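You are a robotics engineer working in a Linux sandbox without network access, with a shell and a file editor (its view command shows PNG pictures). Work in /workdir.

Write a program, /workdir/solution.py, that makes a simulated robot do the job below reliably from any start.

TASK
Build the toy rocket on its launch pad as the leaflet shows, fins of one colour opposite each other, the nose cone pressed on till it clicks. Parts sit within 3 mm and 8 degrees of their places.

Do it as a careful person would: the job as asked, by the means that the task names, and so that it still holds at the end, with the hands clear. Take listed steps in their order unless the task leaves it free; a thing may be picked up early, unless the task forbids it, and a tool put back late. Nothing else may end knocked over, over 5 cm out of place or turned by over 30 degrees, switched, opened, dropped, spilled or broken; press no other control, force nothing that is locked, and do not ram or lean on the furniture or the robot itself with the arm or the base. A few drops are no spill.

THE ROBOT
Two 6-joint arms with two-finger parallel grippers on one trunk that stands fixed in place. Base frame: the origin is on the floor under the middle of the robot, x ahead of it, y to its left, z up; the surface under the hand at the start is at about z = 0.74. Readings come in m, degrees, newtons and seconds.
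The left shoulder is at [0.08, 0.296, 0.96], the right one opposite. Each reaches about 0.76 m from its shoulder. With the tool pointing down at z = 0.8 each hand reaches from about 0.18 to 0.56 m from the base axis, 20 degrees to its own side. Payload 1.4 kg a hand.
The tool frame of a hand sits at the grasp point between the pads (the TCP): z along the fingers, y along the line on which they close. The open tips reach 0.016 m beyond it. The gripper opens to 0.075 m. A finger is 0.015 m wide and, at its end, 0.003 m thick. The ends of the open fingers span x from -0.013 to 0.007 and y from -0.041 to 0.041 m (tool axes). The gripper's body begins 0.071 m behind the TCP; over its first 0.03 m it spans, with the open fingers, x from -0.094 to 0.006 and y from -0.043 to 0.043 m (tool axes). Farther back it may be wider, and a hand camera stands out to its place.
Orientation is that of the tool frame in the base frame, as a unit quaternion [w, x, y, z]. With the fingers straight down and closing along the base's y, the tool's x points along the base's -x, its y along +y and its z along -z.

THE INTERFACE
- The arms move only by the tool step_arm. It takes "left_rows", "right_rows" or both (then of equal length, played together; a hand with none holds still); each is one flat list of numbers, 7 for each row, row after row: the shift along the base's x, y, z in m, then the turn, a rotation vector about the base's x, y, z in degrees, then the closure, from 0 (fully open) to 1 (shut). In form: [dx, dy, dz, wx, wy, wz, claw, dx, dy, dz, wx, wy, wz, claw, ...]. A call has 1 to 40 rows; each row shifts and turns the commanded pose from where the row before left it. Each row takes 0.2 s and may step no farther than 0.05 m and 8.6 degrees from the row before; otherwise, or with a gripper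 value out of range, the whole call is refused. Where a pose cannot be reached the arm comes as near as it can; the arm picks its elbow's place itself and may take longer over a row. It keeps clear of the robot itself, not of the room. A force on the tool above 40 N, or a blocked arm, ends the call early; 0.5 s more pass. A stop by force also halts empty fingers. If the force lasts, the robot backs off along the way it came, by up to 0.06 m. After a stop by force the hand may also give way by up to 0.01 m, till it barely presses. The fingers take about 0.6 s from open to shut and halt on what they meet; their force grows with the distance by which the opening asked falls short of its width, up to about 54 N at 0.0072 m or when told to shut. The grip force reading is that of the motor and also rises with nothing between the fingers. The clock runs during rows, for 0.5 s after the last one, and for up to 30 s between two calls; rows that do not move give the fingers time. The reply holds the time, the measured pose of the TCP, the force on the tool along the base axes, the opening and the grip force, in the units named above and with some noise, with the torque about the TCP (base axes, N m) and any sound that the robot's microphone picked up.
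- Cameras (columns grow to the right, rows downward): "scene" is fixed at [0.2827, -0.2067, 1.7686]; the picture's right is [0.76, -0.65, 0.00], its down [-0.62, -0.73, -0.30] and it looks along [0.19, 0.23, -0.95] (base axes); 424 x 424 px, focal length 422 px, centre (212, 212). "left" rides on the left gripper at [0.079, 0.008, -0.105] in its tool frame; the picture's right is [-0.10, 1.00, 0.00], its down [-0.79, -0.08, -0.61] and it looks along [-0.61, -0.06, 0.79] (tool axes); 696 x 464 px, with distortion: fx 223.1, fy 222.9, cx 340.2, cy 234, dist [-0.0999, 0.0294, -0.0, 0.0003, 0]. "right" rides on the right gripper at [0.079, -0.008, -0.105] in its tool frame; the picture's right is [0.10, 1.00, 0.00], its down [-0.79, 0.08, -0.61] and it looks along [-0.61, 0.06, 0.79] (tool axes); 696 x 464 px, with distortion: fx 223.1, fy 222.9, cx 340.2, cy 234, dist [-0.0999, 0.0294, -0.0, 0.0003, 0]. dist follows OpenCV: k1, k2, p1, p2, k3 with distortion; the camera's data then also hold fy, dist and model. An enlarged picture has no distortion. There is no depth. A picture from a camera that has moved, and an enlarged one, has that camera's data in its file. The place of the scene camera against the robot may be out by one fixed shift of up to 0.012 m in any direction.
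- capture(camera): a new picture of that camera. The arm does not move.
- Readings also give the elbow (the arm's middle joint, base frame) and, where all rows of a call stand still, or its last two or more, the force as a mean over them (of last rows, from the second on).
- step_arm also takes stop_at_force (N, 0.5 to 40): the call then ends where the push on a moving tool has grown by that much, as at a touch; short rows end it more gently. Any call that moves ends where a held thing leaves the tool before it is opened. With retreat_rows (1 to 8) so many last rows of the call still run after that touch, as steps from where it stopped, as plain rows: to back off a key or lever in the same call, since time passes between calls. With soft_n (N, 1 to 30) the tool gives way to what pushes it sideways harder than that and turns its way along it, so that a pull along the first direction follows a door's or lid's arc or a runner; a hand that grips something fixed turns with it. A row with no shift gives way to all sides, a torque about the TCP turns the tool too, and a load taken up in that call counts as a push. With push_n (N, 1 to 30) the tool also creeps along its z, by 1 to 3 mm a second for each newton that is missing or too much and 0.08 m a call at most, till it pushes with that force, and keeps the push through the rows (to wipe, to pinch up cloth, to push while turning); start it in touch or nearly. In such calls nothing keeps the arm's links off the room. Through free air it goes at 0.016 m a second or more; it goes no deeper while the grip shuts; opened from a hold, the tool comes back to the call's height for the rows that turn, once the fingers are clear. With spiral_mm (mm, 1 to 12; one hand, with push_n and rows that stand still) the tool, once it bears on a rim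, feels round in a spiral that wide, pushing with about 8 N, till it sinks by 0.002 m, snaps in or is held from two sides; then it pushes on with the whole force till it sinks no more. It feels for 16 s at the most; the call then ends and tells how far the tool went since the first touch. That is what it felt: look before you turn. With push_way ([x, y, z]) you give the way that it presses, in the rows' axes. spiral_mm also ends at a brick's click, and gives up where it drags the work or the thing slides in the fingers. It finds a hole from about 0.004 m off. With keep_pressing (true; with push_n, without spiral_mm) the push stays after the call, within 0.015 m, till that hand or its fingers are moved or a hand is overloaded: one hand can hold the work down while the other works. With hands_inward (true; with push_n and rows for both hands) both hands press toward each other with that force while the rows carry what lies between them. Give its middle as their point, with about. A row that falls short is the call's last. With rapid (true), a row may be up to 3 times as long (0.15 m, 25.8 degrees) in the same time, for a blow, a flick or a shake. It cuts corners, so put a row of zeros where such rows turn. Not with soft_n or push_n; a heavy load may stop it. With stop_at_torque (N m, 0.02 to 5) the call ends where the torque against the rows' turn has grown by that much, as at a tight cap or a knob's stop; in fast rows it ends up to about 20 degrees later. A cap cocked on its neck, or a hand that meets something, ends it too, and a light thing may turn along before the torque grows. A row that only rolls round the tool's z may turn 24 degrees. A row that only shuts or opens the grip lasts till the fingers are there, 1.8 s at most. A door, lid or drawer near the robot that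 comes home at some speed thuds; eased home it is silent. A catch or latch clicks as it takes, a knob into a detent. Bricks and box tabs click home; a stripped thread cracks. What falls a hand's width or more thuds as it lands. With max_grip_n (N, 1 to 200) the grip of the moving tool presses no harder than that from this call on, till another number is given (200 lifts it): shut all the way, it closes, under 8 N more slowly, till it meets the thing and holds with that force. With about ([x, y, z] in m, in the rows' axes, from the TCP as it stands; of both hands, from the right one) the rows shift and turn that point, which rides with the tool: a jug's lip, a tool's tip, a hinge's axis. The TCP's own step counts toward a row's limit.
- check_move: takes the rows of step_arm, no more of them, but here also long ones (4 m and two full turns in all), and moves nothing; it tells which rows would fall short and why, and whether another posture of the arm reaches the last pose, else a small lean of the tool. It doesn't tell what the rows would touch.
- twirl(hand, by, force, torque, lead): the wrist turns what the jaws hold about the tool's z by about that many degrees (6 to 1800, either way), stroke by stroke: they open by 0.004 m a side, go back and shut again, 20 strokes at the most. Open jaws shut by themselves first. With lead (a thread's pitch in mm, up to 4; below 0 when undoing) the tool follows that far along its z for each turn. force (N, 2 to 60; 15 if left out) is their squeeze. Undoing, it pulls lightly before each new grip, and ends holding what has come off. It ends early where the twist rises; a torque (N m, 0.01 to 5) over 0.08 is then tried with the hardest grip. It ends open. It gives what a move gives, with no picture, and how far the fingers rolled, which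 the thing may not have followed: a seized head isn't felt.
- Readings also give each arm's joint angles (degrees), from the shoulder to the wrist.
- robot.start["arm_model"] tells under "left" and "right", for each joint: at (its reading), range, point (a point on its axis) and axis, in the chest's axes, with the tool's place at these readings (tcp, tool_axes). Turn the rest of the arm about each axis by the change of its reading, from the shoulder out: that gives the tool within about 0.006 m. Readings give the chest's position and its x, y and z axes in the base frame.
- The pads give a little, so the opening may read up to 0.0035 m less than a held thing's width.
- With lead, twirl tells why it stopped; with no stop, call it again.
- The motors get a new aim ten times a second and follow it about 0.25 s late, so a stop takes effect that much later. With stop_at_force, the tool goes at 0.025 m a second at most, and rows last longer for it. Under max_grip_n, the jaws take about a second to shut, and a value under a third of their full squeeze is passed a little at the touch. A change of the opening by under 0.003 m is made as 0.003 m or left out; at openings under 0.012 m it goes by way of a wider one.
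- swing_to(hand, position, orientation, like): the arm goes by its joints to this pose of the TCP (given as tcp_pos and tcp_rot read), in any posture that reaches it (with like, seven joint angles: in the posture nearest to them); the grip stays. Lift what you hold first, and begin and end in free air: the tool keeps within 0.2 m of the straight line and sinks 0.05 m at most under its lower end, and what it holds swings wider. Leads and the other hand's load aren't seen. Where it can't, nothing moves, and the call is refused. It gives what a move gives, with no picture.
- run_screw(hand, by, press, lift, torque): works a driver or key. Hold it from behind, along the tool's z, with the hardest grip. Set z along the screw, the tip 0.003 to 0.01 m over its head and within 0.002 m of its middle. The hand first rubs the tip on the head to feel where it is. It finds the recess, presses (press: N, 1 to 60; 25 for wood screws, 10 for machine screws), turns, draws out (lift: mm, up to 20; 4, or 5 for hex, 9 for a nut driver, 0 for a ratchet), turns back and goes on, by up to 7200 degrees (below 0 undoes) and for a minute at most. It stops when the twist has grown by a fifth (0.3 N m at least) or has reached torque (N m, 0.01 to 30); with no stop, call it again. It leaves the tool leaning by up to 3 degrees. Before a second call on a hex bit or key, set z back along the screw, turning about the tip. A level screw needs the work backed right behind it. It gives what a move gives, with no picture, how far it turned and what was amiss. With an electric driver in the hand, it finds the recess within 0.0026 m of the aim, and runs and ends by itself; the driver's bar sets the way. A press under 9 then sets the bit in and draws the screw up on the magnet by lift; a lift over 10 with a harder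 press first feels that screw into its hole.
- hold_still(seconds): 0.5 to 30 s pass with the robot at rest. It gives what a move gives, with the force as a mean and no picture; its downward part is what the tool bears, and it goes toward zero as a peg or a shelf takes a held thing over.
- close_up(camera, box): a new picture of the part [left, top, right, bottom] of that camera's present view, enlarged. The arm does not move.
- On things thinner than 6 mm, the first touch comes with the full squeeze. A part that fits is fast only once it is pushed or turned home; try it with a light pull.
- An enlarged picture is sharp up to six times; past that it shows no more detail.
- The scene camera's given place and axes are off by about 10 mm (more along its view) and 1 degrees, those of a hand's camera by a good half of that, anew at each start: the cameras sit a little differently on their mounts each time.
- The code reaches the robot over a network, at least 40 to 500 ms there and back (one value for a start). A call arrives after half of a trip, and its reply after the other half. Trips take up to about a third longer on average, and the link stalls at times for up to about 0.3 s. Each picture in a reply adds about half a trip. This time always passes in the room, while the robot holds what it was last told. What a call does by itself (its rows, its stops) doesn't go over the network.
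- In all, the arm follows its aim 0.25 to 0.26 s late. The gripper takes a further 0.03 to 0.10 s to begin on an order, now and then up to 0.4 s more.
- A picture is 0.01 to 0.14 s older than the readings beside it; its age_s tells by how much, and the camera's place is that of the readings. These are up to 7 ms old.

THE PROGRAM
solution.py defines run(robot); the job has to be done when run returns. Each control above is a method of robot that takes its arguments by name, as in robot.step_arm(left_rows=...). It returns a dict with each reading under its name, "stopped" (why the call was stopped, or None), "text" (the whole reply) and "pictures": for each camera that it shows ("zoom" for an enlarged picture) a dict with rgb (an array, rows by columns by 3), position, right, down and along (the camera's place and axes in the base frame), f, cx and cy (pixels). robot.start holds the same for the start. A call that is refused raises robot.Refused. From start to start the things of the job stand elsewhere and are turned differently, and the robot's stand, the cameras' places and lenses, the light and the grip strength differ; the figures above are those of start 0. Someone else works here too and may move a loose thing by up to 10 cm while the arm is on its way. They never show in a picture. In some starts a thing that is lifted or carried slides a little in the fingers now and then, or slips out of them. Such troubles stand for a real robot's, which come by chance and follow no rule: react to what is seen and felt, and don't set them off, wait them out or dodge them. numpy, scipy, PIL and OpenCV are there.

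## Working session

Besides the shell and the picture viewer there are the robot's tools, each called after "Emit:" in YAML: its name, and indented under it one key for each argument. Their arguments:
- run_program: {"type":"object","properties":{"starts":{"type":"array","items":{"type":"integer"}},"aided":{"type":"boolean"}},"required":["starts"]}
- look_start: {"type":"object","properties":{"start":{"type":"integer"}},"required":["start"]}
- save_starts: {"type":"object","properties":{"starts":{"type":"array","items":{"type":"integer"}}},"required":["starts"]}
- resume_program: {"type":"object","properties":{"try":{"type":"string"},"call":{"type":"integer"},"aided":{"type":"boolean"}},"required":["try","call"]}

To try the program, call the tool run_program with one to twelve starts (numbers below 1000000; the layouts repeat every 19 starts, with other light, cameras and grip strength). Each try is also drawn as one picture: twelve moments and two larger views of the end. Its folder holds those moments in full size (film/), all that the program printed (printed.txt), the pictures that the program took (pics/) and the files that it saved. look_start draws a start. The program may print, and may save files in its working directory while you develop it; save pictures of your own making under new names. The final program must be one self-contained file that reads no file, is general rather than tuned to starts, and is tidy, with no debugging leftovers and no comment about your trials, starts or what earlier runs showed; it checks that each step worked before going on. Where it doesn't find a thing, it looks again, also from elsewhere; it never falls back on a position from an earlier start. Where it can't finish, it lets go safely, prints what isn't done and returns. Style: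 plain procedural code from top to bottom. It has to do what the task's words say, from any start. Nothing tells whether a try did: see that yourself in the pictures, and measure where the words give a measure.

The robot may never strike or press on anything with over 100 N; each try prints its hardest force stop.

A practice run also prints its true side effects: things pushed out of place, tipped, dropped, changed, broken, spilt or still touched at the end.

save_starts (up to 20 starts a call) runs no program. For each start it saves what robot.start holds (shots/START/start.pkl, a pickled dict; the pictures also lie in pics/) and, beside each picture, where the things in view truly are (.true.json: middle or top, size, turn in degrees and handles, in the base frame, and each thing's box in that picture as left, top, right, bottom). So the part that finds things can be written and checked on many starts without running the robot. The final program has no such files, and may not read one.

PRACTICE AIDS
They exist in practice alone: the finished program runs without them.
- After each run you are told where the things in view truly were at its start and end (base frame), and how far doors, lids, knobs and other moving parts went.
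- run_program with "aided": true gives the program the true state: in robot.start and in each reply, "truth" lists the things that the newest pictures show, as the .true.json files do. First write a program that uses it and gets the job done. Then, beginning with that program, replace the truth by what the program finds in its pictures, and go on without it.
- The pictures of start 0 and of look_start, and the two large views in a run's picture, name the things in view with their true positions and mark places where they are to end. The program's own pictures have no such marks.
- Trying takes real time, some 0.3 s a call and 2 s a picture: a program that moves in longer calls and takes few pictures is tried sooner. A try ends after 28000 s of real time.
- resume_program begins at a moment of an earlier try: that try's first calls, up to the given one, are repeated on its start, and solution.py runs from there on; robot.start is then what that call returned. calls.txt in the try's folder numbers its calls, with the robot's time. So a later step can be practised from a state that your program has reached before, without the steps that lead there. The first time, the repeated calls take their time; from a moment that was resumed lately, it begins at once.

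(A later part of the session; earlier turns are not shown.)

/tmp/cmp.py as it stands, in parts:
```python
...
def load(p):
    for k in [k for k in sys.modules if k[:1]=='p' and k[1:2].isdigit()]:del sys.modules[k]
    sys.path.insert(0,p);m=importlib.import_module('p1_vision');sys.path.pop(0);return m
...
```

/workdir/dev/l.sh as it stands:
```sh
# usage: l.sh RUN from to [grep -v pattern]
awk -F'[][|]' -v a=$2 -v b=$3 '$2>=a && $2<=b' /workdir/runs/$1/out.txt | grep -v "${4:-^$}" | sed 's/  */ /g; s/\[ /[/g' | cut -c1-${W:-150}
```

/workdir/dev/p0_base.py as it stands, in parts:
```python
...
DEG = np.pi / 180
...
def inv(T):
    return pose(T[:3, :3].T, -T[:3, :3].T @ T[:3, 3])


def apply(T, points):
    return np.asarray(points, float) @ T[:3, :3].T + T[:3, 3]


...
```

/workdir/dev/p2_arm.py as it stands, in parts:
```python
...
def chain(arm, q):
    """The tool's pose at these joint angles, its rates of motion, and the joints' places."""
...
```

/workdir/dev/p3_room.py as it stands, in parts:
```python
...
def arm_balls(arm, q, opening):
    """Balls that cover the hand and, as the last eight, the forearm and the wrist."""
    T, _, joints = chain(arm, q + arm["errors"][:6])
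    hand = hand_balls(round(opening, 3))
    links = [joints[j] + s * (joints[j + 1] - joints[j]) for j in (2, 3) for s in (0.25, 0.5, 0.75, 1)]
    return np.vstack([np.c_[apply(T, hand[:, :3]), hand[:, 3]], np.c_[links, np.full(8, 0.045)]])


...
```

Emit:
run_program:
  starts: [225,304,305,306,307,308,309,310,311,312,313,314]

```text
start 225: the program ran to its end; ended at 286 s after 180 calls; force stops 0; side effects: rk hub is still touched; picture: runs/031_start225/film.png
truly, at the start (base frame, m): launch pad middle [0.424, 0.061, 0.791], turned 98.0 degrees; fin hub middle [0.219, 0.002, 0.782], turned 67.0 degrees; yellow rocket fin middle [0.314, -0.12, 0.775], turned 174.0 degrees; blue rocket fin middle [0.31, -0.156, 0.775], turned 174.0 degrees; yellow rocket fin middle [0.307, -0.192, 0.775], turned 174.0 degrees; blue rocket fin middle [0.303, -0.228, 0.775], turned 174.0 degrees; rocket body tube middle [0.314, 0.267, 0.796], turned 6.0 degrees; nose cone middle [0.414, 0.211, 0.769], turned 61.0 degrees; fin holder middle [0.307, -0.174, 0.756], turned -96.0 degrees; green project board middle [0.315, 0.016, 0.744], turned -96.0 degrees; rocket leaflet middle [0.675, -0.129, 0.873], turned -108.0 degrees
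truly, at the end (base frame, m): launch pad middle [0.391, 0.033, 0.791], turned 88.0 degrees; fin hub middle [0.391, 0.033, 0.868], turned -134.0 degrees; yellow rocket fin middle [0.314, -0.12, 0.775], turned 174.0 degrees; blue rocket fin middle [0.31, -0.156, 0.775], turned 174.0 degrees; yellow rocket fin middle [0.307, -0.192, 0.775], turned 174.0 degrees; blue rocket fin middle [0.303, -0.228, 0.775], turned 174.0 degrees; rocket body tube middle [0.314, 0.267, 0.796], turned 6.0 degrees; nose cone middle [0.414, 0.211, 0.769], turned 61.0 degrees; green project board middle [0.315, 0.016, 0.744], turned -96.0 degrees; fin holder middle [0.307, -0.174, 0.756], turned -96.0 degrees; rocket leaflet middle [0.675, -0.129, 0.873], turned -108.0 degrees
Trouble: the pad is not where it was
Trouble: the right arm was at the end of its reach
Trouble: the left arm was at the end of its reach
Trouble: the left arm was at the end of its reach
Trouble: the left arm was at the end of its reach
Trouble: the left arm was at the end of its reach
Trouble: the left arm was at the end of its reach
Trouble: the left arm was at the end of its reach
Trouble: the left arm was at the end of its reach
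Trouble: the left arm was at the end of its reach
Trouble: the left arm was at the end of its reach
Trouble: the left arm was at the end of its reach
Trouble: the left arm was at the end of its reach
Trouble: the left arm was at the end of its reach
Trouble: the left arm was at the end of its reach
Not done: the hub, finding the fins, the first yellow fin, the second yellow fin, the first blue fin, the second blue fin, the body tube, the nose cone

start 304: the program ran to its end; ended at 768 s after 422 calls; force stops 0; side effects: none; picture: runs/031_start304/film.png
truly, at the start (base frame, m): launch pad middle [0.506, 0.139, 0.791], turned -101.0 degrees; fin hub middle [0.334, 0.048, 0.782], turned 176.0 degrees; yellow rocket fin middle [0.432, -0.074, 0.775], turned 178.0 degrees; blue rocket fin middle [0.431, -0.11, 0.775], turned 178.0 degrees; yellow rocket fin middle [0.43, -0.146, 0.775], turned 178.0 degrees; blue rocket fin middle [0.428, -0.182, 0.775], turned 178.0 degrees; rocket body tube middle [0.505, 0.363, 0.796], turned -22.0 degrees; nose cone middle [0.331, 0.306, 0.769], turned -128.0 degrees; green project board middle [0.426, 0.062, 0.744], turned -92.0 degrees; fin holder middle [0.429, -0.128, 0.756], turned -92.0 degrees
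truly, at the end (base frame, m): launch pad middle [0.44, 0.04, 0.791], turned -113.0 degrees; fin hub middle [0.44, 0.04, 0.796], turned 42.0 degrees; yellow rocket fin middle [0.415, 0.068, 0.789], turned 132.0 degrees; blue rocket fin middle [0.468, 0.065, 0.789], turned 42.0 degrees; yellow rocket fin middle [0.465, 0.011, 0.789], turned -48.0 degrees; blue rocket fin middle [0.412, 0.014, 0.789], turned -138.0 degrees; rocket body tube middle [0.44, 0.04, 0.86], turned -69.0 degrees; nose cone middle [0.44, 0.04, 0.929], turned 152.0 degrees; fin holder middle [0.428, -0.128, 0.756], turned -92.0 degrees; green project board middle [0.426, 0.062, 0.744], turned -92.0 degrees
The rocket is built.

start 305: the program ran to its end; ended at 845 s after 447 calls; force stops 0; side effects: none; picture: runs/031_start305/film.png
truly, at the start (base frame, m): launch pad middle [0.567, 0.044, 0.791], turned 43.0 degrees; fin hub middle [0.353, 0.014, 0.782], turned -172.0 degrees; yellow rocket fin middle [0.445, -0.087, 0.775], turned -178.0 degrees; blue rocket fin middle [0.447, -0.123, 0.775], turned -178.0 degrees; yellow rocket fin middle [0.448, -0.159, 0.775], turned -178.0 degrees; blue rocket fin middle [0.449, -0.195, 0.775], turned -178.0 degrees; rocket body tube middle [0.435, 0.268, 0.796], turned 91.0 degrees; nose cone middle [0.463, 0.199, 0.769], turned -78.0 degrees; green project board middle [0.428, 0.048, 0.744], turned -88.0 degrees; fin holder middle [0.446, -0.141, 0.756], turned -88.0 degrees
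truly, at the end (base frame, m): launch pad middle [0.453, 0.052, 0.791], turned 30.0 degrees; fin hub middle [0.453, 0.052, 0.796], turned -49.0 degrees; yellow rocket fin middle [0.478, 0.023, 0.789], turned -49.0 degrees; blue rocket fin middle [0.481, 0.077, 0.789], turned 41.0 degrees; yellow rocket fin middle [0.428, 0.081, 0.789], turned 131.0 degrees; blue rocket fin middle [0.424, 0.027, 0.789], turned -139.0 degrees; rocket body tube middle [0.453, 0.052, 0.86], turned 62.0 degrees; nose cone middle [0.453, 0.052, 0.929], turned 151.0 degrees; fin holder middle [0.445, -0.146, 0.756], turned -87.0 degrees; green project board middle [0.428, 0.048, 0.744], turned -88.0 degrees
The rocket is built.

start 306: the program ran to its end; ended at 800 s after 449 calls; force stops 0; side effects: none; picture: runs/031_start306/film.png
truly, at the start (base frame, m): launch pad middle [0.535, -0.082, 0.79], turned 103.0 degrees; fin hub middle [0.355, 0.069, 0.782], turned -153.0 degrees; yellow rocket fin middle [0.382, -0.179, 0.775], turned 179.0 degrees; blue rocket fin middle [0.382, -0.215, 0.775], turned 179.0 degrees; yellow rocket fin middle [0.381, -0.251, 0.775], turned 179.0 degrees; blue rocket fin middle [0.38, -0.287, 0.775], turned 179.0 degrees; rocket body tube middle [0.393, 0.152, 0.796], turned 149.0 degrees; nose cone middle [0.494, 0.232, 0.769], turned -176.0 degrees; fin holder middle [0.379, -0.233, 0.756], turned -91.0 degrees; green project board middle [0.373, -0.043, 0.744], turned -91.0 degrees
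truly, at the end (base frame, m): launch pad middle [0.434, -0.021, 0.791], turned 115.0 degrees; fin hub middle [0.434, -0.022, 0.796], turned 128.0 degrees; yellow rocket fin middle [0.411, 0.008, 0.789], turned 128.0 degrees; blue rocket fin middle [0.464, 0.002, 0.789], turned 38.0 degrees; yellow rocket fin middle [0.457, -0.052, 0.789], turned -52.0 degrees; blue rocket fin middle [0.404, -0.045, 0.789], turned -142.0 degrees; rocket body tube middle [0.434, -0.022, 0.86], turned 138.0 degrees; nose cone middle [0.434, -0.022, 0.929], turned 147.0 degrees; fin holder middle [0.38, -0.231, 0.756], turned -91.0 degrees; green project board middle [0.373, -0.043, 0.744], turned -91.0 degrees
The rocket is built.

start 307: the program ran to its end; ended at 837 s after 450 calls; force stops 0; side effects: none; picture: runs/031_start307/film.png
truly, at the start (base frame, m): launch pad middle [0.498, 0.081, 0.791], turned -169.0 degrees; fin hub middle [0.324, 0.008, 0.782], turned -105.0 degrees; yellow rocket fin middle [0.433, -0.07, 0.775], turned -177.0 degrees; blue rocket fin middle [0.435, -0.106, 0.775], turned -177.0 degrees; yellow rocket fin middle [0.437, -0.142, 0.775], turned -177.0 degrees; blue rocket fin middle [0.439, -0.178, 0.775], turned -177.0 degrees; rocket body tube middle [0.531, 0.229, 0.796], turned -167.0 degrees; nose cone middle [0.326, 0.287, 0.769], turned 157.0 degrees; fin holder middle [0.434, -0.124, 0.756], turned -87.0 degrees; green project board middle [0.413, 0.065, 0.744], turned -87.0 degrees; rocket leaflet middle [0.694, 0.007, 0.873], turned -90.0 degrees
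truly, at the end (base frame, m): launch pad middle [0.443, 0.068, 0.791], turned -167.0 degrees; fin hub middle [0.443, 0.068, 0.796], turned -46.0 degrees; yellow rocket fin middle [0.47, 0.04, 0.789], turned -46.0 degrees; blue rocket fin middle [0.47, 0.094, 0.789], turned 44.0 degrees; yellow rocket fin middle [0.417, 0.095, 0.789], turned 134.0 degrees; blue rocket fin middle [0.416, 0.041, 0.789], turned -136.0 degrees; rocket body tube middle [0.443, 0.068, 0.86], turned 169.0 degrees; nose cone middle [0.443, 0.068, 0.929], turned -178.0 degrees; fin holder middle [0.434, -0.126, 0.756], turned -86.0 degrees; green project board middle [0.413, 0.065, 0.744], turned -87.0 degrees
The rocket is built.

start 308: the program ran to its end; ended at 1007 s after 499 calls; force stops 0; side effects: none; picture: runs/031_start308/film.png
truly, at the start (base frame, m): launch pad middle [0.483, 0.041, 0.791], turned -8.0 degrees; fin hub middle [0.335, 0.089, 0.782], turned -108.0 degrees; yellow rocket fin middle [0.359, -0.092, 0.775], turned -179.0 degrees; blue rocket fin middle [0.36, -0.128, 0.775], turned -179.0 degrees; yellow rocket fin middle [0.36, -0.164, 0.775], turned -179.0 degrees; blue rocket fin middle [0.361, -0.2, 0.775], turned -179.0 degrees; rocket body tube middle [0.378, 0.359, 0.796], turned -31.0 degrees; nose cone middle [0.477, 0.164, 0.769], turned -20.0 degrees; fin holder middle [0.358, -0.146, 0.756], turned -89.0 degrees; green project board middle [0.346, 0.044, 0.744], turned -89.0 degrees
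truly, at the end (base frame, m): launch pad middle [0.428, 0.024, 0.791], turned -7.0 degrees; fin hub middle [0.428, 0.024, 0.796], turned 132.0 degrees; yellow rocket fin middle [0.403, 0.053, 0.789], turned 132.0 degrees; blue rocket fin middle [0.456, 0.05, 0.789], turned 42.0 degrees; yellow rocket fin middle [0.453, -0.004, 0.789], turned -48.0 degrees; blue rocket fin middle [0.399, -0.001, 0.789], turned -138.0 degrees; rocket body tube middle [0.428, 0.025, 0.86], turned -82.0 degrees; nose cone middle [0.428, 0.025, 0.929], turned 126.0 degrees; fin holder middle [0.358, -0.136, 0.756], turned -89.0 degrees; green project board middle [0.346, 0.044, 0.744], turned -89.0 degrees
Trouble: the tube doesn't sit in the fingers as it did
The rocket is built.

start 309: the program ran to its end; ended at 758 s after 414 calls; force stops 0; side effects: none; picture: runs/031_start309/film.png
truly, at the start (base frame, m): launch pad middle [0.556, 0.097, 0.791], turned 170.0 degrees; fin hub middle [0.383, 0.175, 0.782], turned 36.0 degrees; yellow rocket fin middle [0.493, -0.041, 0.775], turned -178.0 degrees; blue rocket fin middle [0.494, -0.077, 0.775], turned -178.0 degrees; yellow rocket fin middle [0.496, -0.113, 0.775], turned -178.0 degrees; blue rocket fin middle [0.497, -0.149, 0.775], turned -178.0 degrees; rocket body tube middle [0.594, 0.284, 0.796], turned -5.0 degrees; nose cone middle [0.422, 0.299, 0.769], turned -84.0 degrees
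truly, at the end (base frame, m): launch pad middle [0.391, 0.048, 0.791], turned 155.0 degrees; fin hub middle [0.391, 0.048, 0.796], turned -46.0 degrees; yellow rocket fin middle [0.364, 0.076, 0.789], turned 134.0 degrees; blue rocket fin middle [0.418, 0.075, 0.789], turned 44.0 degrees; yellow rocket fin middle [0.417, 0.021, 0.789], turned -46.0 degrees; blue rocket fin middle [0.363, 0.022, 0.789], turned -135.0 degrees; rocket body tube middle [0.391, 0.049, 0.86], turned -45.0 degrees; nose cone middle [0.391, 0.049, 0.929], turned 111.0 degrees; green project board middle [0.476, 0.094, 0.744], turned -88.0 degrees; fin holder middle [0.493, -0.095, 0.756], turned -87.0 degrees
The rocket is built.

start 310: the program ran to its end; ended at 908 s after 437 calls; force stops 0; side effects: none; picture: runs/031_start310/film.png
truly, at the start (base frame, m): launch pad middle [0.513, 0.099, 0.791], turned -104.0 degrees; fin hub middle [0.325, 0.187, 0.782], turned -128.0 degrees; yellow rocket fin middle [0.415, -0.042, 0.775], turned 178.0 degrees; blue rocket fin middle [0.414, -0.078, 0.775], turned 178.0 degrees; yellow rocket fin middle [0.412, -0.114, 0.775], turned 178.0 degrees; blue rocket fin middle [0.411, -0.149, 0.775], turned 178.0 degrees; rocket body tube middle [0.349, 0.261, 0.796], turned 58.0 degrees; nose cone middle [0.44, 0.273, 0.769], turned -105.0 degrees; green project board middle [0.409, 0.095, 0.744], turned -92.0 degrees; fin holder middle [0.411, -0.095, 0.756], turned -92.0 degrees
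truly, at the end (base frame, m): launch pad middle [0.394, 0.069, 0.791], turned -121.0 degrees; fin hub middle [0.394, 0.069, 0.796], turned -44.0 degrees; yellow rocket fin middle [0.422, 0.042, 0.789], turned -44.0 degrees; blue rocket fin middle [0.421, 0.096, 0.789], turned 45.0 degrees; yellow rocket fin middle [0.367, 0.095, 0.789], turned 136.0 degrees; blue rocket fin middle [0.368, 0.041, 0.789], turned -134.0 degrees; rocket body tube middle [0.395, 0.069, 0.86], turned 28.0 degrees; nose cone middle [0.395, 0.069, 0.929], turned 72.0 degrees; green project board middle [0.409, 0.095, 0.744], turned -92.0 degrees; fin holder middle [0.41, -0.097, 0.756], turned -92.0 degrees
The rocket is built.

start 311: the program ran to its end; ended at 841 s after 433 calls; force stops 0; side effects: none; picture: runs/031_start311/film.png
truly, at the start (base frame, m): launch pad middle [0.399, 0.008, 0.791], turned -145.0 degrees; fin hub middle [0.274, -0.096, 0.782], turned -24.0 degrees; yellow rocket fin middle [0.359, -0.201, 0.775], turned -178.0 degrees; blue rocket fin middle [0.36, -0.237, 0.775], turned -178.0 degrees; yellow rocket fin middle [0.362, -0.273, 0.775], turned -178.0 degrees; blue rocket fin middle [0.363, -0.309, 0.775], turned -178.0 degrees; rocket body tube middle [0.468, 0.147, 0.796], turned 137.0 degrees; nose cone middle [0.275, 0.216, 0.769], turned 68.0 degrees; green project board middle [0.343, -0.066, 0.744], turned -88.0 degrees; fin holder middle [0.359, -0.255, 0.756], turned -88.0 degrees
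truly, at the end (base frame, m): launch pad middle [0.393, 0.033, 0.791], turned -143.0 degrees; fin hub middle [0.393, 0.033, 0.796], turned -136.0 degrees; yellow rocket fin middle [0.366, 0.06, 0.789], turned 134.0 degrees; blue rocket fin middle [0.42, 0.059, 0.789], turned 44.0 degrees; yellow rocket fin middle [0.419, 0.005, 0.789], turned -46.0 degrees; blue rocket fin middle [0.365, 0.006, 0.789], turned -136.0 degrees; rocket body tube middle [0.393, 0.032, 0.86], turned 116.0 degrees; nose cone middle [0.393, 0.032, 0.929], turned 128.0 degrees; fin holder middle [0.359, -0.254, 0.756], turned -88.0 degrees; green project board middle [0.343, -0.066, 0.744], turned -88.0 degrees
The rocket is built.

start 312: the program ran to its end; ended at 903 s after 487 calls; force stops 0; side effects: none; picture: runs/031_start312/film.png
truly, at the start (base frame, m): launch pad middle [0.393, 0.15, 0.791], turned -105.0 degrees; fin hub middle [0.279, 0.159, 0.782], turned -67.0 degrees; yellow rocket fin middle [0.351, -0.04, 0.775], turned -178.0 degrees; blue rocket fin middle [0.352, -0.076, 0.775], turned -178.0 degrees; yellow rocket fin middle [0.353, -0.112, 0.775], turned -178.0 degrees; blue rocket fin middle [0.354, -0.148, 0.775], turned -178.0 degrees; rocket body tube middle [0.364, 0.492, 0.761], turned -4.0 degrees; nose cone middle [0.283, -0.029, 0.769], turned 21.0 degrees; fin holder middle [0.351, -0.094, 0.756], turned -88.0 degrees; green project board middle [0.335, 0.095, 0.744], turned -88.0 degrees
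truly, at the end (base frame, m): launch pad middle [0.407, 0.073, 0.791], turned -118.0 degrees; fin hub middle [0.407, 0.072, 0.796], turned 139.0 degrees; yellow rocket fin middle [0.379, 0.097, 0.789], turned 139.0 degrees; blue rocket fin middle [0.432, 0.101, 0.789], turned 49.0 degrees; yellow rocket fin middle [0.436, 0.047, 0.789], turned -41.0 degrees; blue rocket fin middle [0.383, 0.043, 0.789], turned -130.0 degrees; rocket body tube middle [0.408, 0.072, 0.86], turned 176.0 degrees; nose cone middle [0.408, 0.072, 0.929], turned -120.0 degrees; fin holder middle [0.347, -0.089, 0.756], turned -84.0 degrees; green project board middle [0.336, 0.095, 0.744], turned -88.0 degrees
The rocket is built.

start 313: the program ran to its end; ended at 871 s after 453 calls; force stops 0; side effects: none; picture: runs/031_start313/film.png
truly, at the start (base frame, m): launch pad middle [0.488, 0.15, 0.791], turned 74.0 degrees; fin hub middle [0.273, 0.14, 0.782], turned 32.0 degrees; yellow rocket fin middle [0.359, -0.047, 0.775], turned 180.0 degrees; blue rocket fin middle [0.359, -0.083, 0.775], turned 180.0 degrees; yellow rocket fin middle [0.359, -0.119, 0.775], turned 180.0 degrees; blue rocket fin middle [0.359, -0.155, 0.775], turned 180.0 degrees; rocket body tube middle [0.413, 0.491, 0.761], turned -3.0 degrees; nose cone middle [0.382, 0.233, 0.769], turned -55.0 degrees; fin holder middle [0.357, -0.101, 0.756], turned -90.0 degrees; green project board middle [0.347, 0.089, 0.744], turned -90.0 degrees; rocket leaflet middle [0.731, 0.107, 0.873], turned -86.0 degrees
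truly, at the end (base frame, m): launch pad middle [0.395, 0.07, 0.791], turned 61.0 degrees; fin hub middle [0.395, 0.07, 0.796], turned -40.0 degrees; yellow rocket fin middle [0.366, 0.094, 0.789], turned 140.0 degrees; blue rocket fin middle [0.42, 0.099, 0.789], turned 50.0 degrees; yellow rocket fin middle [0.424, 0.045, 0.789], turned -40.0 degrees; blue rocket fin middle [0.371, 0.04, 0.789], turned -130.0 degrees; rocket body tube middle [0.395, 0.07, 0.86], turned 143.0 degrees; nose cone middle [0.395, 0.07, 0.929], turned 107.0 degrees; fin holder middle [0.357, -0.098, 0.756], turned -90.0 degrees; green project board middle [0.347, 0.089, 0.744], turned -90.0 degrees
The rocket is built.

start 314: the program ran to its end; ended at 933 s after 473 calls; force stops 0; side effects: none; picture: runs/031_start314/film.png
truly, at the start (base frame, m): launch pad middle [0.428, 0.166, 0.791], turned 128.0 degrees; fin hub middle [0.244, 0.107, 0.782], turned -68.0 degrees; yellow rocket fin middle [0.34, -0.084, 0.775], turned 177.0 degrees; blue rocket fin middle [0.338, -0.12, 0.775], turned 177.0 degrees; yellow rocket fin middle [0.336, -0.156, 0.775], turned 177.0 degrees; blue rocket fin middle [0.334, -0.192, 0.775], turned 177.0 degrees; rocket body tube middle [0.405, 0.327, 0.796], turned 119.0 degrees; nose cone middle [0.251, 0.277, 0.769], turned -9.0 degrees; fin holder middle [0.336, -0.138, 0.756], turned -93.0 degrees; green project board middle [0.337, 0.053, 0.744], turned -93.0 degrees
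truly, at the end (base frame, m): launch pad middle [0.395, 0.041, 0.791], turned 120.0 degrees; fin hub middle [0.396, 0.041, 0.796], turned -135.0 degrees; yellow rocket fin middle [0.369, 0.068, 0.789], turned 135.0 degrees; blue rocket fin middle [0.423, 0.068, 0.789], turned 45.0 degrees; yellow rocket fin middle [0.423, 0.014, 0.789], turned -45.0 degrees; blue rocket fin middle [0.369, 0.014, 0.789], turned -135.0 degrees; rocket body tube middle [0.396, 0.041, 0.86], turned 72.0 degrees; nose cone middle [0.396, 0.041, 0.929], turned 151.0 degrees; fin holder middle [0.335, -0.137, 0.756], turned -93.0 degrees; green project board middle [0.337, 0.053, 0.744], turned -93.0 degrees
Trouble: the left arm was stopped in row 8 (left hand): the held thing left the tool; the commanded pose is now the measured one
Trouble: the right arm was stopped in row 9 (right hand): the held thing left the tool; the commanded pose is now the measured one
The rocket is built.
```

```bash
cd /workdir/dev && ls /workdir/runs | tail -13 && W=200 sh l.sh 031_start225 0 200 | tail -110
```

```text
030_start227
031_start225
031_start304
031_start305
031_start306
031_start307
031_start308
031_start309
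031_start310
031_start311
031_start312
031_start313
031_start314
[71|53] travel left [0.27 0.36 1.02] routes [67.5] 20
[74|55] search tube left [0.32 0.259 0.777] 0.929 [0.309 0.266 0.75 ] 0.806 0.75
[74|55] pad [0.361 0.09 0.794] 0.595
[74|55] hub [0.214 0.002 0.785] 0.645
[74|55] holder [0.303 -0.176 0.757] 0.772
[74|55] tube [0.31 0.266 0.797] 0.788
[74|55] cone [0.406 0.213 0.773] 104
[74|55] first yellow fin [0.311 -0.122 0.775] 0.772
[74|55] second yellow fin [0.307 -0.158 0.776] 0.772
[74|55] first blue fin [0.304 -0.194 0.776] 0.772
[74|55] second blue fin [0.3 -0.23 0.777] 0.772
[74|55] left [0.1 -1.1 0.2 1. -0.7 -2.8] [0.583 -0.063 -0.081] [0.138 0.329 0.234] slack [-0.6 -0.7 -1.3 -0.8 -0.7 -0.5 0.4 0.9 0.7 1. 0.6 0.5]
[74|55] right [-0.161 -0.897 -0.177 0.769 -0.607 0.066] [0.152 -0.005 -0.01 ] [-0.264 0.059 0.01 ] slack [-0.712 -0.854 -0.891 -0.998 -0.767 -0.713 0.358 0.933 0.888 0.779 0.516 0.495]
[74|55] floor 52.6 far 0.5067376 cpu 75.5
[74|55] free place pad [0. 0.39 0.04]
[74|55] plan pad 0.116 right [0.298 0.391 -0.871] [0. 0. 62.]
[75|55] travel right [0.352 0.078 0.872] routes [22.8] 19.1
[77|56] sight pad right [0.882] [3.5 2.8 7.3 1.2 0.4 -0. ]
[80|57] sight pad right [0.935] [0.555 0.709 0.114 0.103 -0.139 -0.003]
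[86|57] at grip pad [-0.6 1.2 -0.2]
[88|57] width 17.2 of 17.6 52.5
[90|58] sight pad right [0.943] [-0.705 -0.477 -0.398 -0.098 0.167 0.002]
[90|58] target pad 0.122
[90|58] travel right [0.39 0.04 0.85] routes [49.3] 20
[92|59] sight pad right [0.908] [0.31 0.654 0.14 0.179 0.038 -0.002]
[95|59] put down [-1.1 -1.6 1.6 -0.4 0.2 0. ]
[99|60] sight pad right [0.904] [-2.3 -1.5 -2.4 0.2 0.9 0. ]
[99|60] CHECKPOINT 2 99
[99|60] free place pad [0. 0.39 0.04]
[99|60] plan hub 9.29 right [-0.386 0.009 -0.923] [0. 0. 69.]
[99|60] free place hub [0.144 0.33 0.16 ]
[99|60] free place hub [0.113 0.4 -0.17 ]
[99|60] plan hub 7.44 left [-0.14 0.113 -0.984] [0. 0. 69.]
[100|60] travel right [0.228 0.004 0.876] routes [19.1] 19
[102|61] sight hub right [0.777 0.292 0.27 0.25 0.519 0.565 0.771] [-2.3 0.5 2. 0.4 0.6 0.2]
[105|62] sight hub right [0.82] [0.338 0.174 -0.213 0.003 -0.014 -0.112]
[106|62] at grip hub [-0.514 0.306 0.592]
[108|62] width 27.9 of 28.8 25.7
[110|63] sight hub right [0.767 0.523 0.541 0.576 0.57 0.518 0.767] [0.207 0.663 -0.912 0.657 0.37 0.05 ]
[110|63] target hub 2.76
[110|63] travel right [0.391 0.037 0.925] routes [-0.6 4.2 9.7 17.8 25.7] 20
[113|63] look from left -12 16 0.04
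[113|63] travel left [0.344 0.182 0.911] routes [20.8] 16.7
[115|64] sight pad left [0.9] [-3.3 -4.5 -0.3 -0.2 0.1 0. ]
[116|65] sight pad right [0.794 0.794] [1.1 -0.5 1.4 -0.4 -0.5 0. ]
[116|65] part 0.681 [-1.1 1.2 2. 1.1 -0.8 0.8] [-26.4 -0. 62. ]
[116|65] first seen [-1. -4.8 12.5 -1.6 0.1 1.2]
[121|66] sight pad left [0.892] [-0.5 0.1 -1.4 0.3 0.5 -0. ]
[122|67] sight pad right [0.817] [0.667 -0.924 0.527 -0.614 -0.7 0.003]
[122|67] part 0.687 [-0.274 0.017 0.333 0.114 -0.287 0.014] [-26.5 0.1 61.6]
[122|67] hover [1.2 1.8 5.2 -0.2 0.2 -0.3]
[124|68] sight pad left [0.893] [-0.582 0.703 -0.442 0.508 0.61 -0.002]
[125|69] sight pad right [0.815] [-0.032 -0.234 0.361 -0.464 -0.47 0.002]
[125|69] part 0.676 [0.096 0.08 0.205 -0.213 -0.048 -0.032] [-26.4 -0. 61.4]
[125|69] hover [1.4 0.6 4.2 0. -0.1 -0.1]
[126|69] slide 0.006 [0.1 3.2 6.2 0.8 0.1 -0.2] [-1.0, 0.1, 5.4]
[127|69] slide 0.014 [-1. 7.1 13.5 1.9 0.6 -0.2] [-0.6, 0.4, 8.0]
[129|70] sight pad left [0.902] [0.17 0.443 -0.208 0.408 0.477 -0.002]
[130|71] sight pad right [0.813] [1.1 -2.4 -0.6 -0.4 -0.6 0. ]
[130|71] part 0.668 [-1. 0.1 -0. 1.4 4.2 0.8] [-27.3 0.2 61.1]
[130|71] DOWN hub [0.7 4.4 0.3 -2. -1.5 0.7]
[136|72] sight pad left [0.885] [-0.9 2.1 0.7 0.4 0.5 -0. ]
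[137|73] sight pad right [0.788 0.788] [0.789 -0.669 0.896 0.245 0.161 -0.001]
[137|73] part 0.781 [-0.607 -0.727 -0.148 -0.034 -1.017 0.586] [-27.6 1.2 61.1]
[137|73] hover [4.1 0.4 0.8 1.7 0.5 0.5]
[142|74] sight pad left [0.895] [-0.43 0.383 -0.94 -0.248 -0.132 0.001]
[143|75] sight pad right [0.8] [0.433 -0.623 0.382 -0.069 -0.707 -0. ]
[143|75] part 0.672 [-1.4 1.1 0.4 -0.6 -1. -0. ] [-29. 0.7 60.1]
[143|75] hover [1.9 0.5 2.6 0.3 -0.6 -0. ]
[148|76] sight pad left [0.893] [-0.45 0.873 -0.142 0.094 0.654 0. ]
[149|77] sight pad right [0.823] [0.841 -1.08 0.676 -0.054 -0.496 -0. ]
[149|77] part 0.686 [0.6 -1.5 -0.3 -0.6 0.1 0.1] [-28. 1.8 60.9]
[149|77] hover [2.2 0.7 0.8 0.4 -0.8 0.2]
[154|78] sight pad left [0.888] [-0.719 0.915 -0.572 0.027 0.441 0. ]
[155|79] sight pad right [0.804] [0.647 -0.81 0.429 -0.188 -0.318 0. ]
[155|79] part 0.704 [0.085 0.218 0.142 0.302 0.183 0.024] [-28. 1.5 60.7]
[155|79] hover [-1.6 -0.4 6.7 -0.4 0.7 -0.2]
[156|79] >> step_arm {} None ['right hand out of reach, approached as far as the arm can: row 3 (row 3: the arm would meet the other arm; short by 0.003 m and 1.0 degrees)']
[156|79] TROUBLE the right arm was at the end of its reach
[157|79] >> step_arm {} None ['left hand out of reach, approached as far as the arm can: row 1 (row 1: the arm would meet the other arm; short by 0.004 m and 1.0 degrees)']
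[157|79] TROUBLE the left arm was at the end of its reach
[159|79] >> step_arm {} None ['left hand out of reach, approached as far as the arm can: row 1 (row 1: the arm would meet the other arm; short by 0.008 m and 1.0 degrees)']
[159|79] TROUBLE the left arm was at the end of its reach
[161|79] >> step_arm {} None ['left hand out of reach, approached as far as the arm can: row 1 (row 1: the arm would meet the other arm; short by 0.011 m and 2.0 degrees)']
[161|79] TROUBLE the left arm was at the end of its reach
[163|79] >> step_arm {} None ['left hand out of reach, approached as far as the arm can: row 1 (row 1: the arm would meet the other arm; short by 0.011 m and 2.0 degrees)']
[163|79] TROUBLE the left arm was at the end of its reach
[165|79] >> step_arm {} None ['left hand out of reach, approached as far as the arm can: row 1 (row 1: the arm would meet the other arm; short by 0.009 m and 1.0 degrees)']
[165|79] TROUBLE the left arm was at the end of its reach
[167|79] >> step_arm {} None ['left hand out of reach, approached as far as the arm can: row 1 (row 1: the arm would meet the other arm; short by 0.011 m and 2.0 degrees)']
[167|79] TROUBLE the left arm was at the end of its reach
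[167|79] free place hub [0.141 0.33 0.16 ]
[167|79] free place hub [0.11 0.4 -0.17]
[167|79] target hub 3.37
[167|79] travel left [0.29 0.36 1.02] routes [10.5] 8.5
[168|79] >> step_arm {} None ['left hand out of reach, approached as far as the arm can: row 1 (row 1: the arm would meet the other arm; short by 0.01 m and 2.0 degrees)']
[168|79] TROUBLE the left arm was at the end of its reach
[170|79] >> step_arm {} None ['left hand out of reach, approached as far as the arm can: row 1 (row 1: the arm would meet the other arm; short by 0.012 m and 2.0 degrees)']
[170|79] TROUBLE the left arm was at the end of its reach
[172|79] >> step_arm {} None ['left hand out of reach, approached as far as the arm can: row 1 (row 1: the arm would meet the other arm; short by 0.01 m and 2.0 degrees)']
[172|79] TROUBLE the left arm was at the end of its reach
[174|79] >> step_arm {} None ['left hand out of reach, approached as far as the arm can: row 1 (row 1: the arm would meet the other arm; short by 0.011 m and 2.0 degrees)']
[174|79] TROUBLE the left arm was at the end of its reach
[176|79] >> step_arm {} None ['left hand out of reach, approached as far as the arm can: row 1 (row 1: the arm would meet the other arm; short by 0.01 m and 2.0 degrees)']
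[176|79] TROUBLE the left arm was at the end of its reach
[178|79] >> step_arm {} None ['left hand out of reach, approached as far as the arm can: row 1 (row 1: the arm would meet the other arm; short by 0.012 m and 2.0 degrees)']
[178|79] TROUBLE the left arm was at the end of its reach
[180|79] >> step_arm {} None ['left hand out of reach, approached as far as the arm can: row 1 (row 1: the arm would meet the other arm; short by 0.01 m and 2.0 degrees)']
[180|79] TROUBLE the left arm was at the end of its reach
[180|79] END 616 99.4
```

View /workdir/runs/031_start225/film.png

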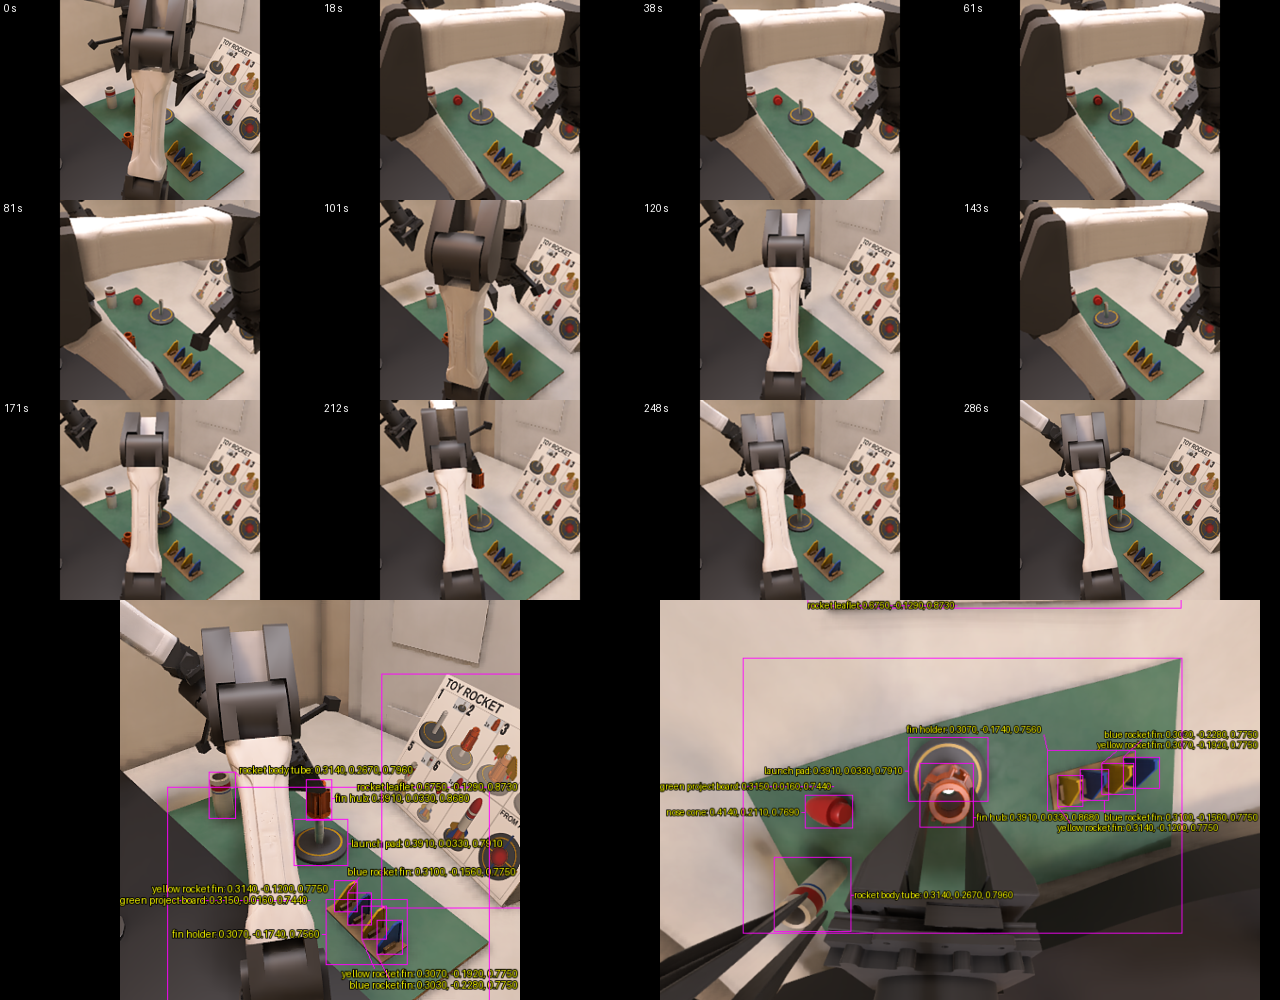

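```bash
cd /workdir/runs/031_start225 && ls && sed -n '150,182p' calls.txt | cut -c1-260; grep -l "would meet" /workdir/runs/*/out.txt; grep -h "out of reach" /workdir/runs/0[23]*/out.txt | sed 's/.*approached as far as the arm can://' | cut -c1-150 | grep -v "other arm" | head -20
```

```text
calls.txt
ck_1.pkl
ck_2.pkl
dbg.pkl
film
film.png
out.txt
pics
printed.txt
solution.py
v
150 259.4 s step_arm
151 260.4 s step_arm
152 261.4 s step_arm
153 262.4 s step_arm
154 262.5 s close_up
155 263.0 s close_up
156 265.3 s step_arm
157 266.1 s step_arm
158 266.9 s step_arm
159 267.9 s step_arm
160 268.7 s step_arm
161 269.5 s step_arm
162 270.3 s step_arm
163 271.2 s step_arm
164 272.0 s step_arm
165 272.8 s step_arm
166 273.6 s step_arm
167 274.5 s step_arm
168 275.7 s step_arm
169 276.5 s step_arm
170 277.4 s step_arm
171 278.2 s step_arm
172 279.0 s step_arm
173 279.8 s step_arm
174 280.7 s step_arm
175 281.5 s step_arm
176 282.4 s step_arm
177 283.2 s step_arm
178 284.0 s step_arm
179 284.8 s step_arm
180 285.7 s step_arm
/workdir/runs/018_start1/out.txt
/workdir/runs/018_start16/out.txt
/workdir/runs/021_start3/out.txt
/workdir/runs/021_start9/out.txt
/workdir/runs/031_start225/out.txt
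```

```bash
cd /workdir/dev && cat > o17.py <<'EOF'
import sys,glob,pickle,builtins,time
builtins.note=lambda *a:None;builtins.shown=lambda *a:None
from p8_job import *
np.set_printoptions(precision=3,suppress=True,linewidth=200)
d='/workdir/runs/031_start225';P=pickle.load(open(d+'/dbg.pkl','rb'))['plays']
room=pickle.load(open(d+'/ck_2.pkl','rb'))[0];L,R=room['arms'];A=dict(left=L,right=R)
def between(ql,qr,wl=.02,wr=.028):
    a,b=arm_balls(L,ql,wl),arm_balls(R,qr,wr)
    D=cdist(a[:,:3],b[:,:3])-a[:,3,None]-b[:,3];i,j=np.unravel_index(D.argmin(),D.shape)
    return round(D.min()*1e3),apply(inv(chain(L,ql+L['errors'][:6])[0]),a[i,:3])*1e3,apply(inv(chain(R,qr+R['errors'][:6])[0]),b[j,:3])*1e3
last={}
for p in P:
    last[p['side']]=p
    if p['call']>=112 and len(last)==2:
        print(p['call'],p['side'],'true',between(last['left']['q'],last['right']['q']),'aims',between(last['left']['aim']-L['errors'][:6],last['right']['aim']-R['errors'][:6])[0])
print(last['left']['q']/DEG,last['right']['q']/DEG)
print(chain(L,last['left']['q'])[2],chain(R,last['right']['q'])[2])
EOF
python3 o17.py
```

```text
112 right true (158, array([-44., -45., -88.]), array([ -37.417,  -38.942, -166.294])) aims 159
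113 left true (159, array([-44., -45., -88.]), array([ -37.417,  -38.942, -166.294])) aims 159
114 left true (34, array([-90., -42., -50.]), array([ -37.417,  -38.942, -166.294])) aims 38
117 right true (28, array([-90., -42., -50.]), array([ -38.115,  -39.053, -166.294])) aims 19
118 right true (26, array([-90., -42., -50.]), array([ -38.347,  -39.087, -166.294])) aims 24
119 right true (27, array([-90., -42., -50.]), array([ -38.347,  -39.087, -166.294])) aims 31
120 right true (27, array([-90., -42., -50.]), array([ -38.353,  -39.088, -166.294])) aims 27
123 right true (25, array([-90., -42., -50.]), array([ -38.372,  -39.091, -166.294])) aims 18
126 right true (23, array([-90., -42., -50.]), array([ -38.36 ,  -39.089, -166.294])) aims 16
127 right true (22, array([-90., -42., -50.]), array([ -38.356,  -39.089, -166.294])) aims 15
128 right true (22, array([-90., -42., -50.]), array([ -38.356,  -39.089, -166.294])) aims 23
131 right true (25, array([-90., -42., -50.]), array([ -38.31 ,  -39.082, -166.294])) aims 40
132 right true (14, array([-90., -42., -50.]), array([ -40.058,  -39.296, -166.294])) aims 21
133 right true (14, array([-90., -42., -50.]), array([ -40.102,  -39.301, -166.294])) aims 23
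134 right true (14, array([-90., -42., -50.]), array([ -40.124,  -39.303, -166.294])) aims 17
135 right true (14, array([-90., -42., -50.]), array([ -40.03 ,  -39.294, -166.294])) aims 25
138 right true (18, array([-90., -42., -50.]), array([ -39.776,  -39.267, -166.294])) aims 17
139 right true (18, array([-90., -42., -50.]), array([ -39.776,  -39.267, -166.294])) aims 29
140 right true (18, array([-90., -42., -50.]), array([ -39.736,  -39.263, -166.294])) aims 27
141 right true (17, array([-90., -42., -50.]), array([ -39.767,  -39.266, -166.294])) aims 20
144 right true (17, array([-90., -42., -50.]), array([ -39.634,  -39.252, -166.294])) aims 29
145 right true (18, array([-90., -42., -50.]), array([ -39.627,  -39.251, -166.294])) aims 30
146 right true (18, array([-90., -42., -50.]), array([ -39.627,  -39.251, -166.294])) aims 32
147 right true (18, array([-90., -42., -50.]), array([ -39.621,  -39.25 , -166.294])) aims 33
150 right true (19, array([-90., -42., -50.]), array([ -39.648,  -39.253, -166.294])) aims 31
151 right true (19, array([-90., -42., -50.]), array([ -39.636,  -39.252, -166.294])) aims 30
152 right true (20, array([-90., -42., -50.]), array([ -39.635,  -39.252, -166.294])) aims 34
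153 right true (21, array([-90., -42., -50.]), array([ -39.898,  -39.28 , -166.294])) aims 35
158 left true (22, array([-90., -42., -50.]), array([ -39.898,  -39.28 , -166.294])) aims 35
160 left true (23, array([-90., -42., -50.]), array([ -39.898,  -39.28 , -166.294])) aims 36
162 left true (23, array([-90., -42., -50.]), array([ -39.898,  -39.28 , -166.294])) aims 36
164 left true (23, array([-90., -42., -50.]), array([ -39.898,  -39.28 , -166.294])) aims 36
166 left true (23, array([-90., -42., -50.]), array([ -39.898,  -39.28 , -166.294])) aims 36
169 left true (22, array([-90., -42., -50.]), array([ -39.898,  -39.28 , -166.294])) aims 36
171 left true (22, array([-90., -42., -50.]), array([ -39.898,  -39.28 , -166.294])) aims 36
173 left true (22, array([-90., -42., -50.]), array([ -39.898,  -39.28 , -166.294])) aims 36
175 left true (22, array([-90., -42., -50.]), array([ -39.898,  -39.28 , -166.294])) aims 36
177 left true (22, array([-90., -42., -50.]), array([ -39.898,  -39.28 , -166.294])) aims 36
179 left true (22, array([-90., -42., -50.]), array([ -39.898,  -39.28 , -166.294])) aims 36
[  0.061  -2.109 136.936  22.081  33.044 -60.464] [ 58.467  40.941  71.688  63.61  113.924 -96.05 ]
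[[0.06  0.3   0.919]
 [0.08  0.3   0.96 ]
 [0.07  0.3   1.224]
 [0.286 0.3   1.093]
 [0.352 0.3   1.041]
 [0.323 0.27  1.008]] [[ 0.06  -0.3    0.919]
 [ 0.071 -0.283  0.96 ]
 [ 0.161 -0.135  1.159]
 [ 0.291  0.077  1.12 ]
 [ 0.315  0.115  1.049]
 [ 0.307  0.075  1.014]]
```

```bash
cd /workdir/dev && cat > o18.py <<'EOF'
import sys,glob,pickle,builtins,time
builtins.note=lambda *a:None;builtins.shown=lambda *a:None
from p8_job import *
np.set_printoptions(precision=0,suppress=True,linewidth=200)
for d in sorted(glob.glob('/workdir/runs/03[01]_start*')):
    P=pickle.load(open(d+'/dbg.pkl','rb'))['plays']
    room=pickle.load(open(d+'/ck_2.pkl','rb'))[0];L,R=room['arms']
    def between(ql,qr,wl=.02,wr=.028):
        a,b=arm_balls(L,ql,wl),arm_balls(R,qr,wr)
        return (cdist(a[:,:3],b[:,:3])-a[:,3,None]-b[:,3]).min()*1e3
    last={};best={}
    for p in P:
        last[p['side']]=p
        if len(last)==2:
            h=last['left']['holds'] or last['right']['holds'] or '-'
            h='fin' if 'fin' in h else h
            best[h]=min(best.get(h,999),between(last['left']['q'],last['right']['q']))
    print(d[-12:],{k:round(v) for k,v in best.items()})
EOF
python3 o18.py; grep -h "look from" /workdir/runs/03[01]*/out.txt | cut -d' ' -f2- | sort | uniq -c | sort -rn | head -14
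```

```text
030_start210 {'-': 39, 'pad': 340, 'hub': 38, 'fin': 37, 'tube': 41, 'cone': 45}
030_start213 {'-': 34, 'pad': 307, 'hub': 34, 'fin': 33, 'tube': 40, 'cone': 445}
030_start216 {'-': 35, 'hub': 38, 'fin': 35, 'tube': 36, 'cone': 46}
030_start217 {'-': 26, 'pad': 344, 'hub': 35, 'fin': 26, 'tube': 33, 'cone': 62}
030_start219 {'-': 35, 'pad': 310, 'hub': 34, 'fin': 42, 'tube': 36, 'cone': 41}
030_start220 {'-': 19, 'hub': 19, 'fin': 33, 'tube': 29, 'cone': 49}
030_start221 {'-': 32, 'pad': 363, 'hub': 33, 'fin': 26, 'tube': 43, 'cone': 80}
030_start222 {'-': 33, 'pad': 252, 'hub': 34, 'fin': 33, 'tube': 38, 'cone': 48}
030_start223 {'-': 40, 'pad': 361, 'hub': 36, 'fin': 40, 'tube': 42, 'cone': 52}
030_start224 {'-': 32, 'pad': 316, 'hub': 43, 'fin': 28, 'tube': 40, 'cone': 41}
030_start225 {'-': 35, 'pad': 233, 'hub': 45, 'fin': 33}
030_start227 {'-': 36, 'pad': 236, 'hub': 40, 'fin': 38, 'tube': 35, 'cone': 47}
031_start225 {'-': 198, 'pad': 205, 'hub': 14}
031_start304 {'-': 34, 'pad': 324, 'hub': 35, 'fin': 34, 'tube': 36, 'cone': 50}
031_start305 {'-': 41, 'pad': 342, 'hub': 39, 'fin': 40, 'tube': 40, 'cone': 44}
031_start306 {'-': 31, 'pad': 313, 'hub': 38, 'fin': 36, 'tube': 31, 'cone': 46}
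031_start307 {'-': 33, 'pad': 230, 'hub': 34, 'fin': 32, 'tube': 35, 'cone': 37}
031_start308 {'-': 35, 'pad': 266, 'hub': 34, 'fin': 30, 'tube': 29, 'cone': 42}
031_start309 {'-': 40, 'pad': 328, 'hub': 45, 'fin': 42, 'tube': 39, 'cone': 47}
031_start310 {'-': 37, 'pad': 356, 'hub': 31, 'fin': 37, 'tube': 36, 'cone': 48}
031_start311 {'-': 30, 'pad': 300, 'hub': 27, 'fin': 29, 'tube': 38, 'cone': 44}
031_start312 {'-': 39, 'pad': 344, 'hub': 30, 'fin': 33, 'tube': 36, 'cone': 36}
031_start313 {'-': 31, 'pad': 344, 'hub': 31, 'fin': 44, 'tube': 37, 'cone': 49}
031_start314 {'-': 23, 'pad': 214, 'hub': 39, 'fin': 23, 'tube': 38, 'cone': 31}
     78 look from right 0 0 0
     74 look from left 0 0 0.04
     16 look from right 0 0 0.02
     14 look from left 0 0 0.02
     13 look from right 0 8 0.02
     13 look from right 0 0 0.04
     12 look from left 0 0 0
      6 look from left 0 8 0.02
      5 look from left -12 0 0.04
      2 look from right 0 16 0
      2 look from left -25 0 0.04
      2 look from left -25 0 0.02
      1 look from right 12 0 0.04
      1 look from right 0 8 0
```

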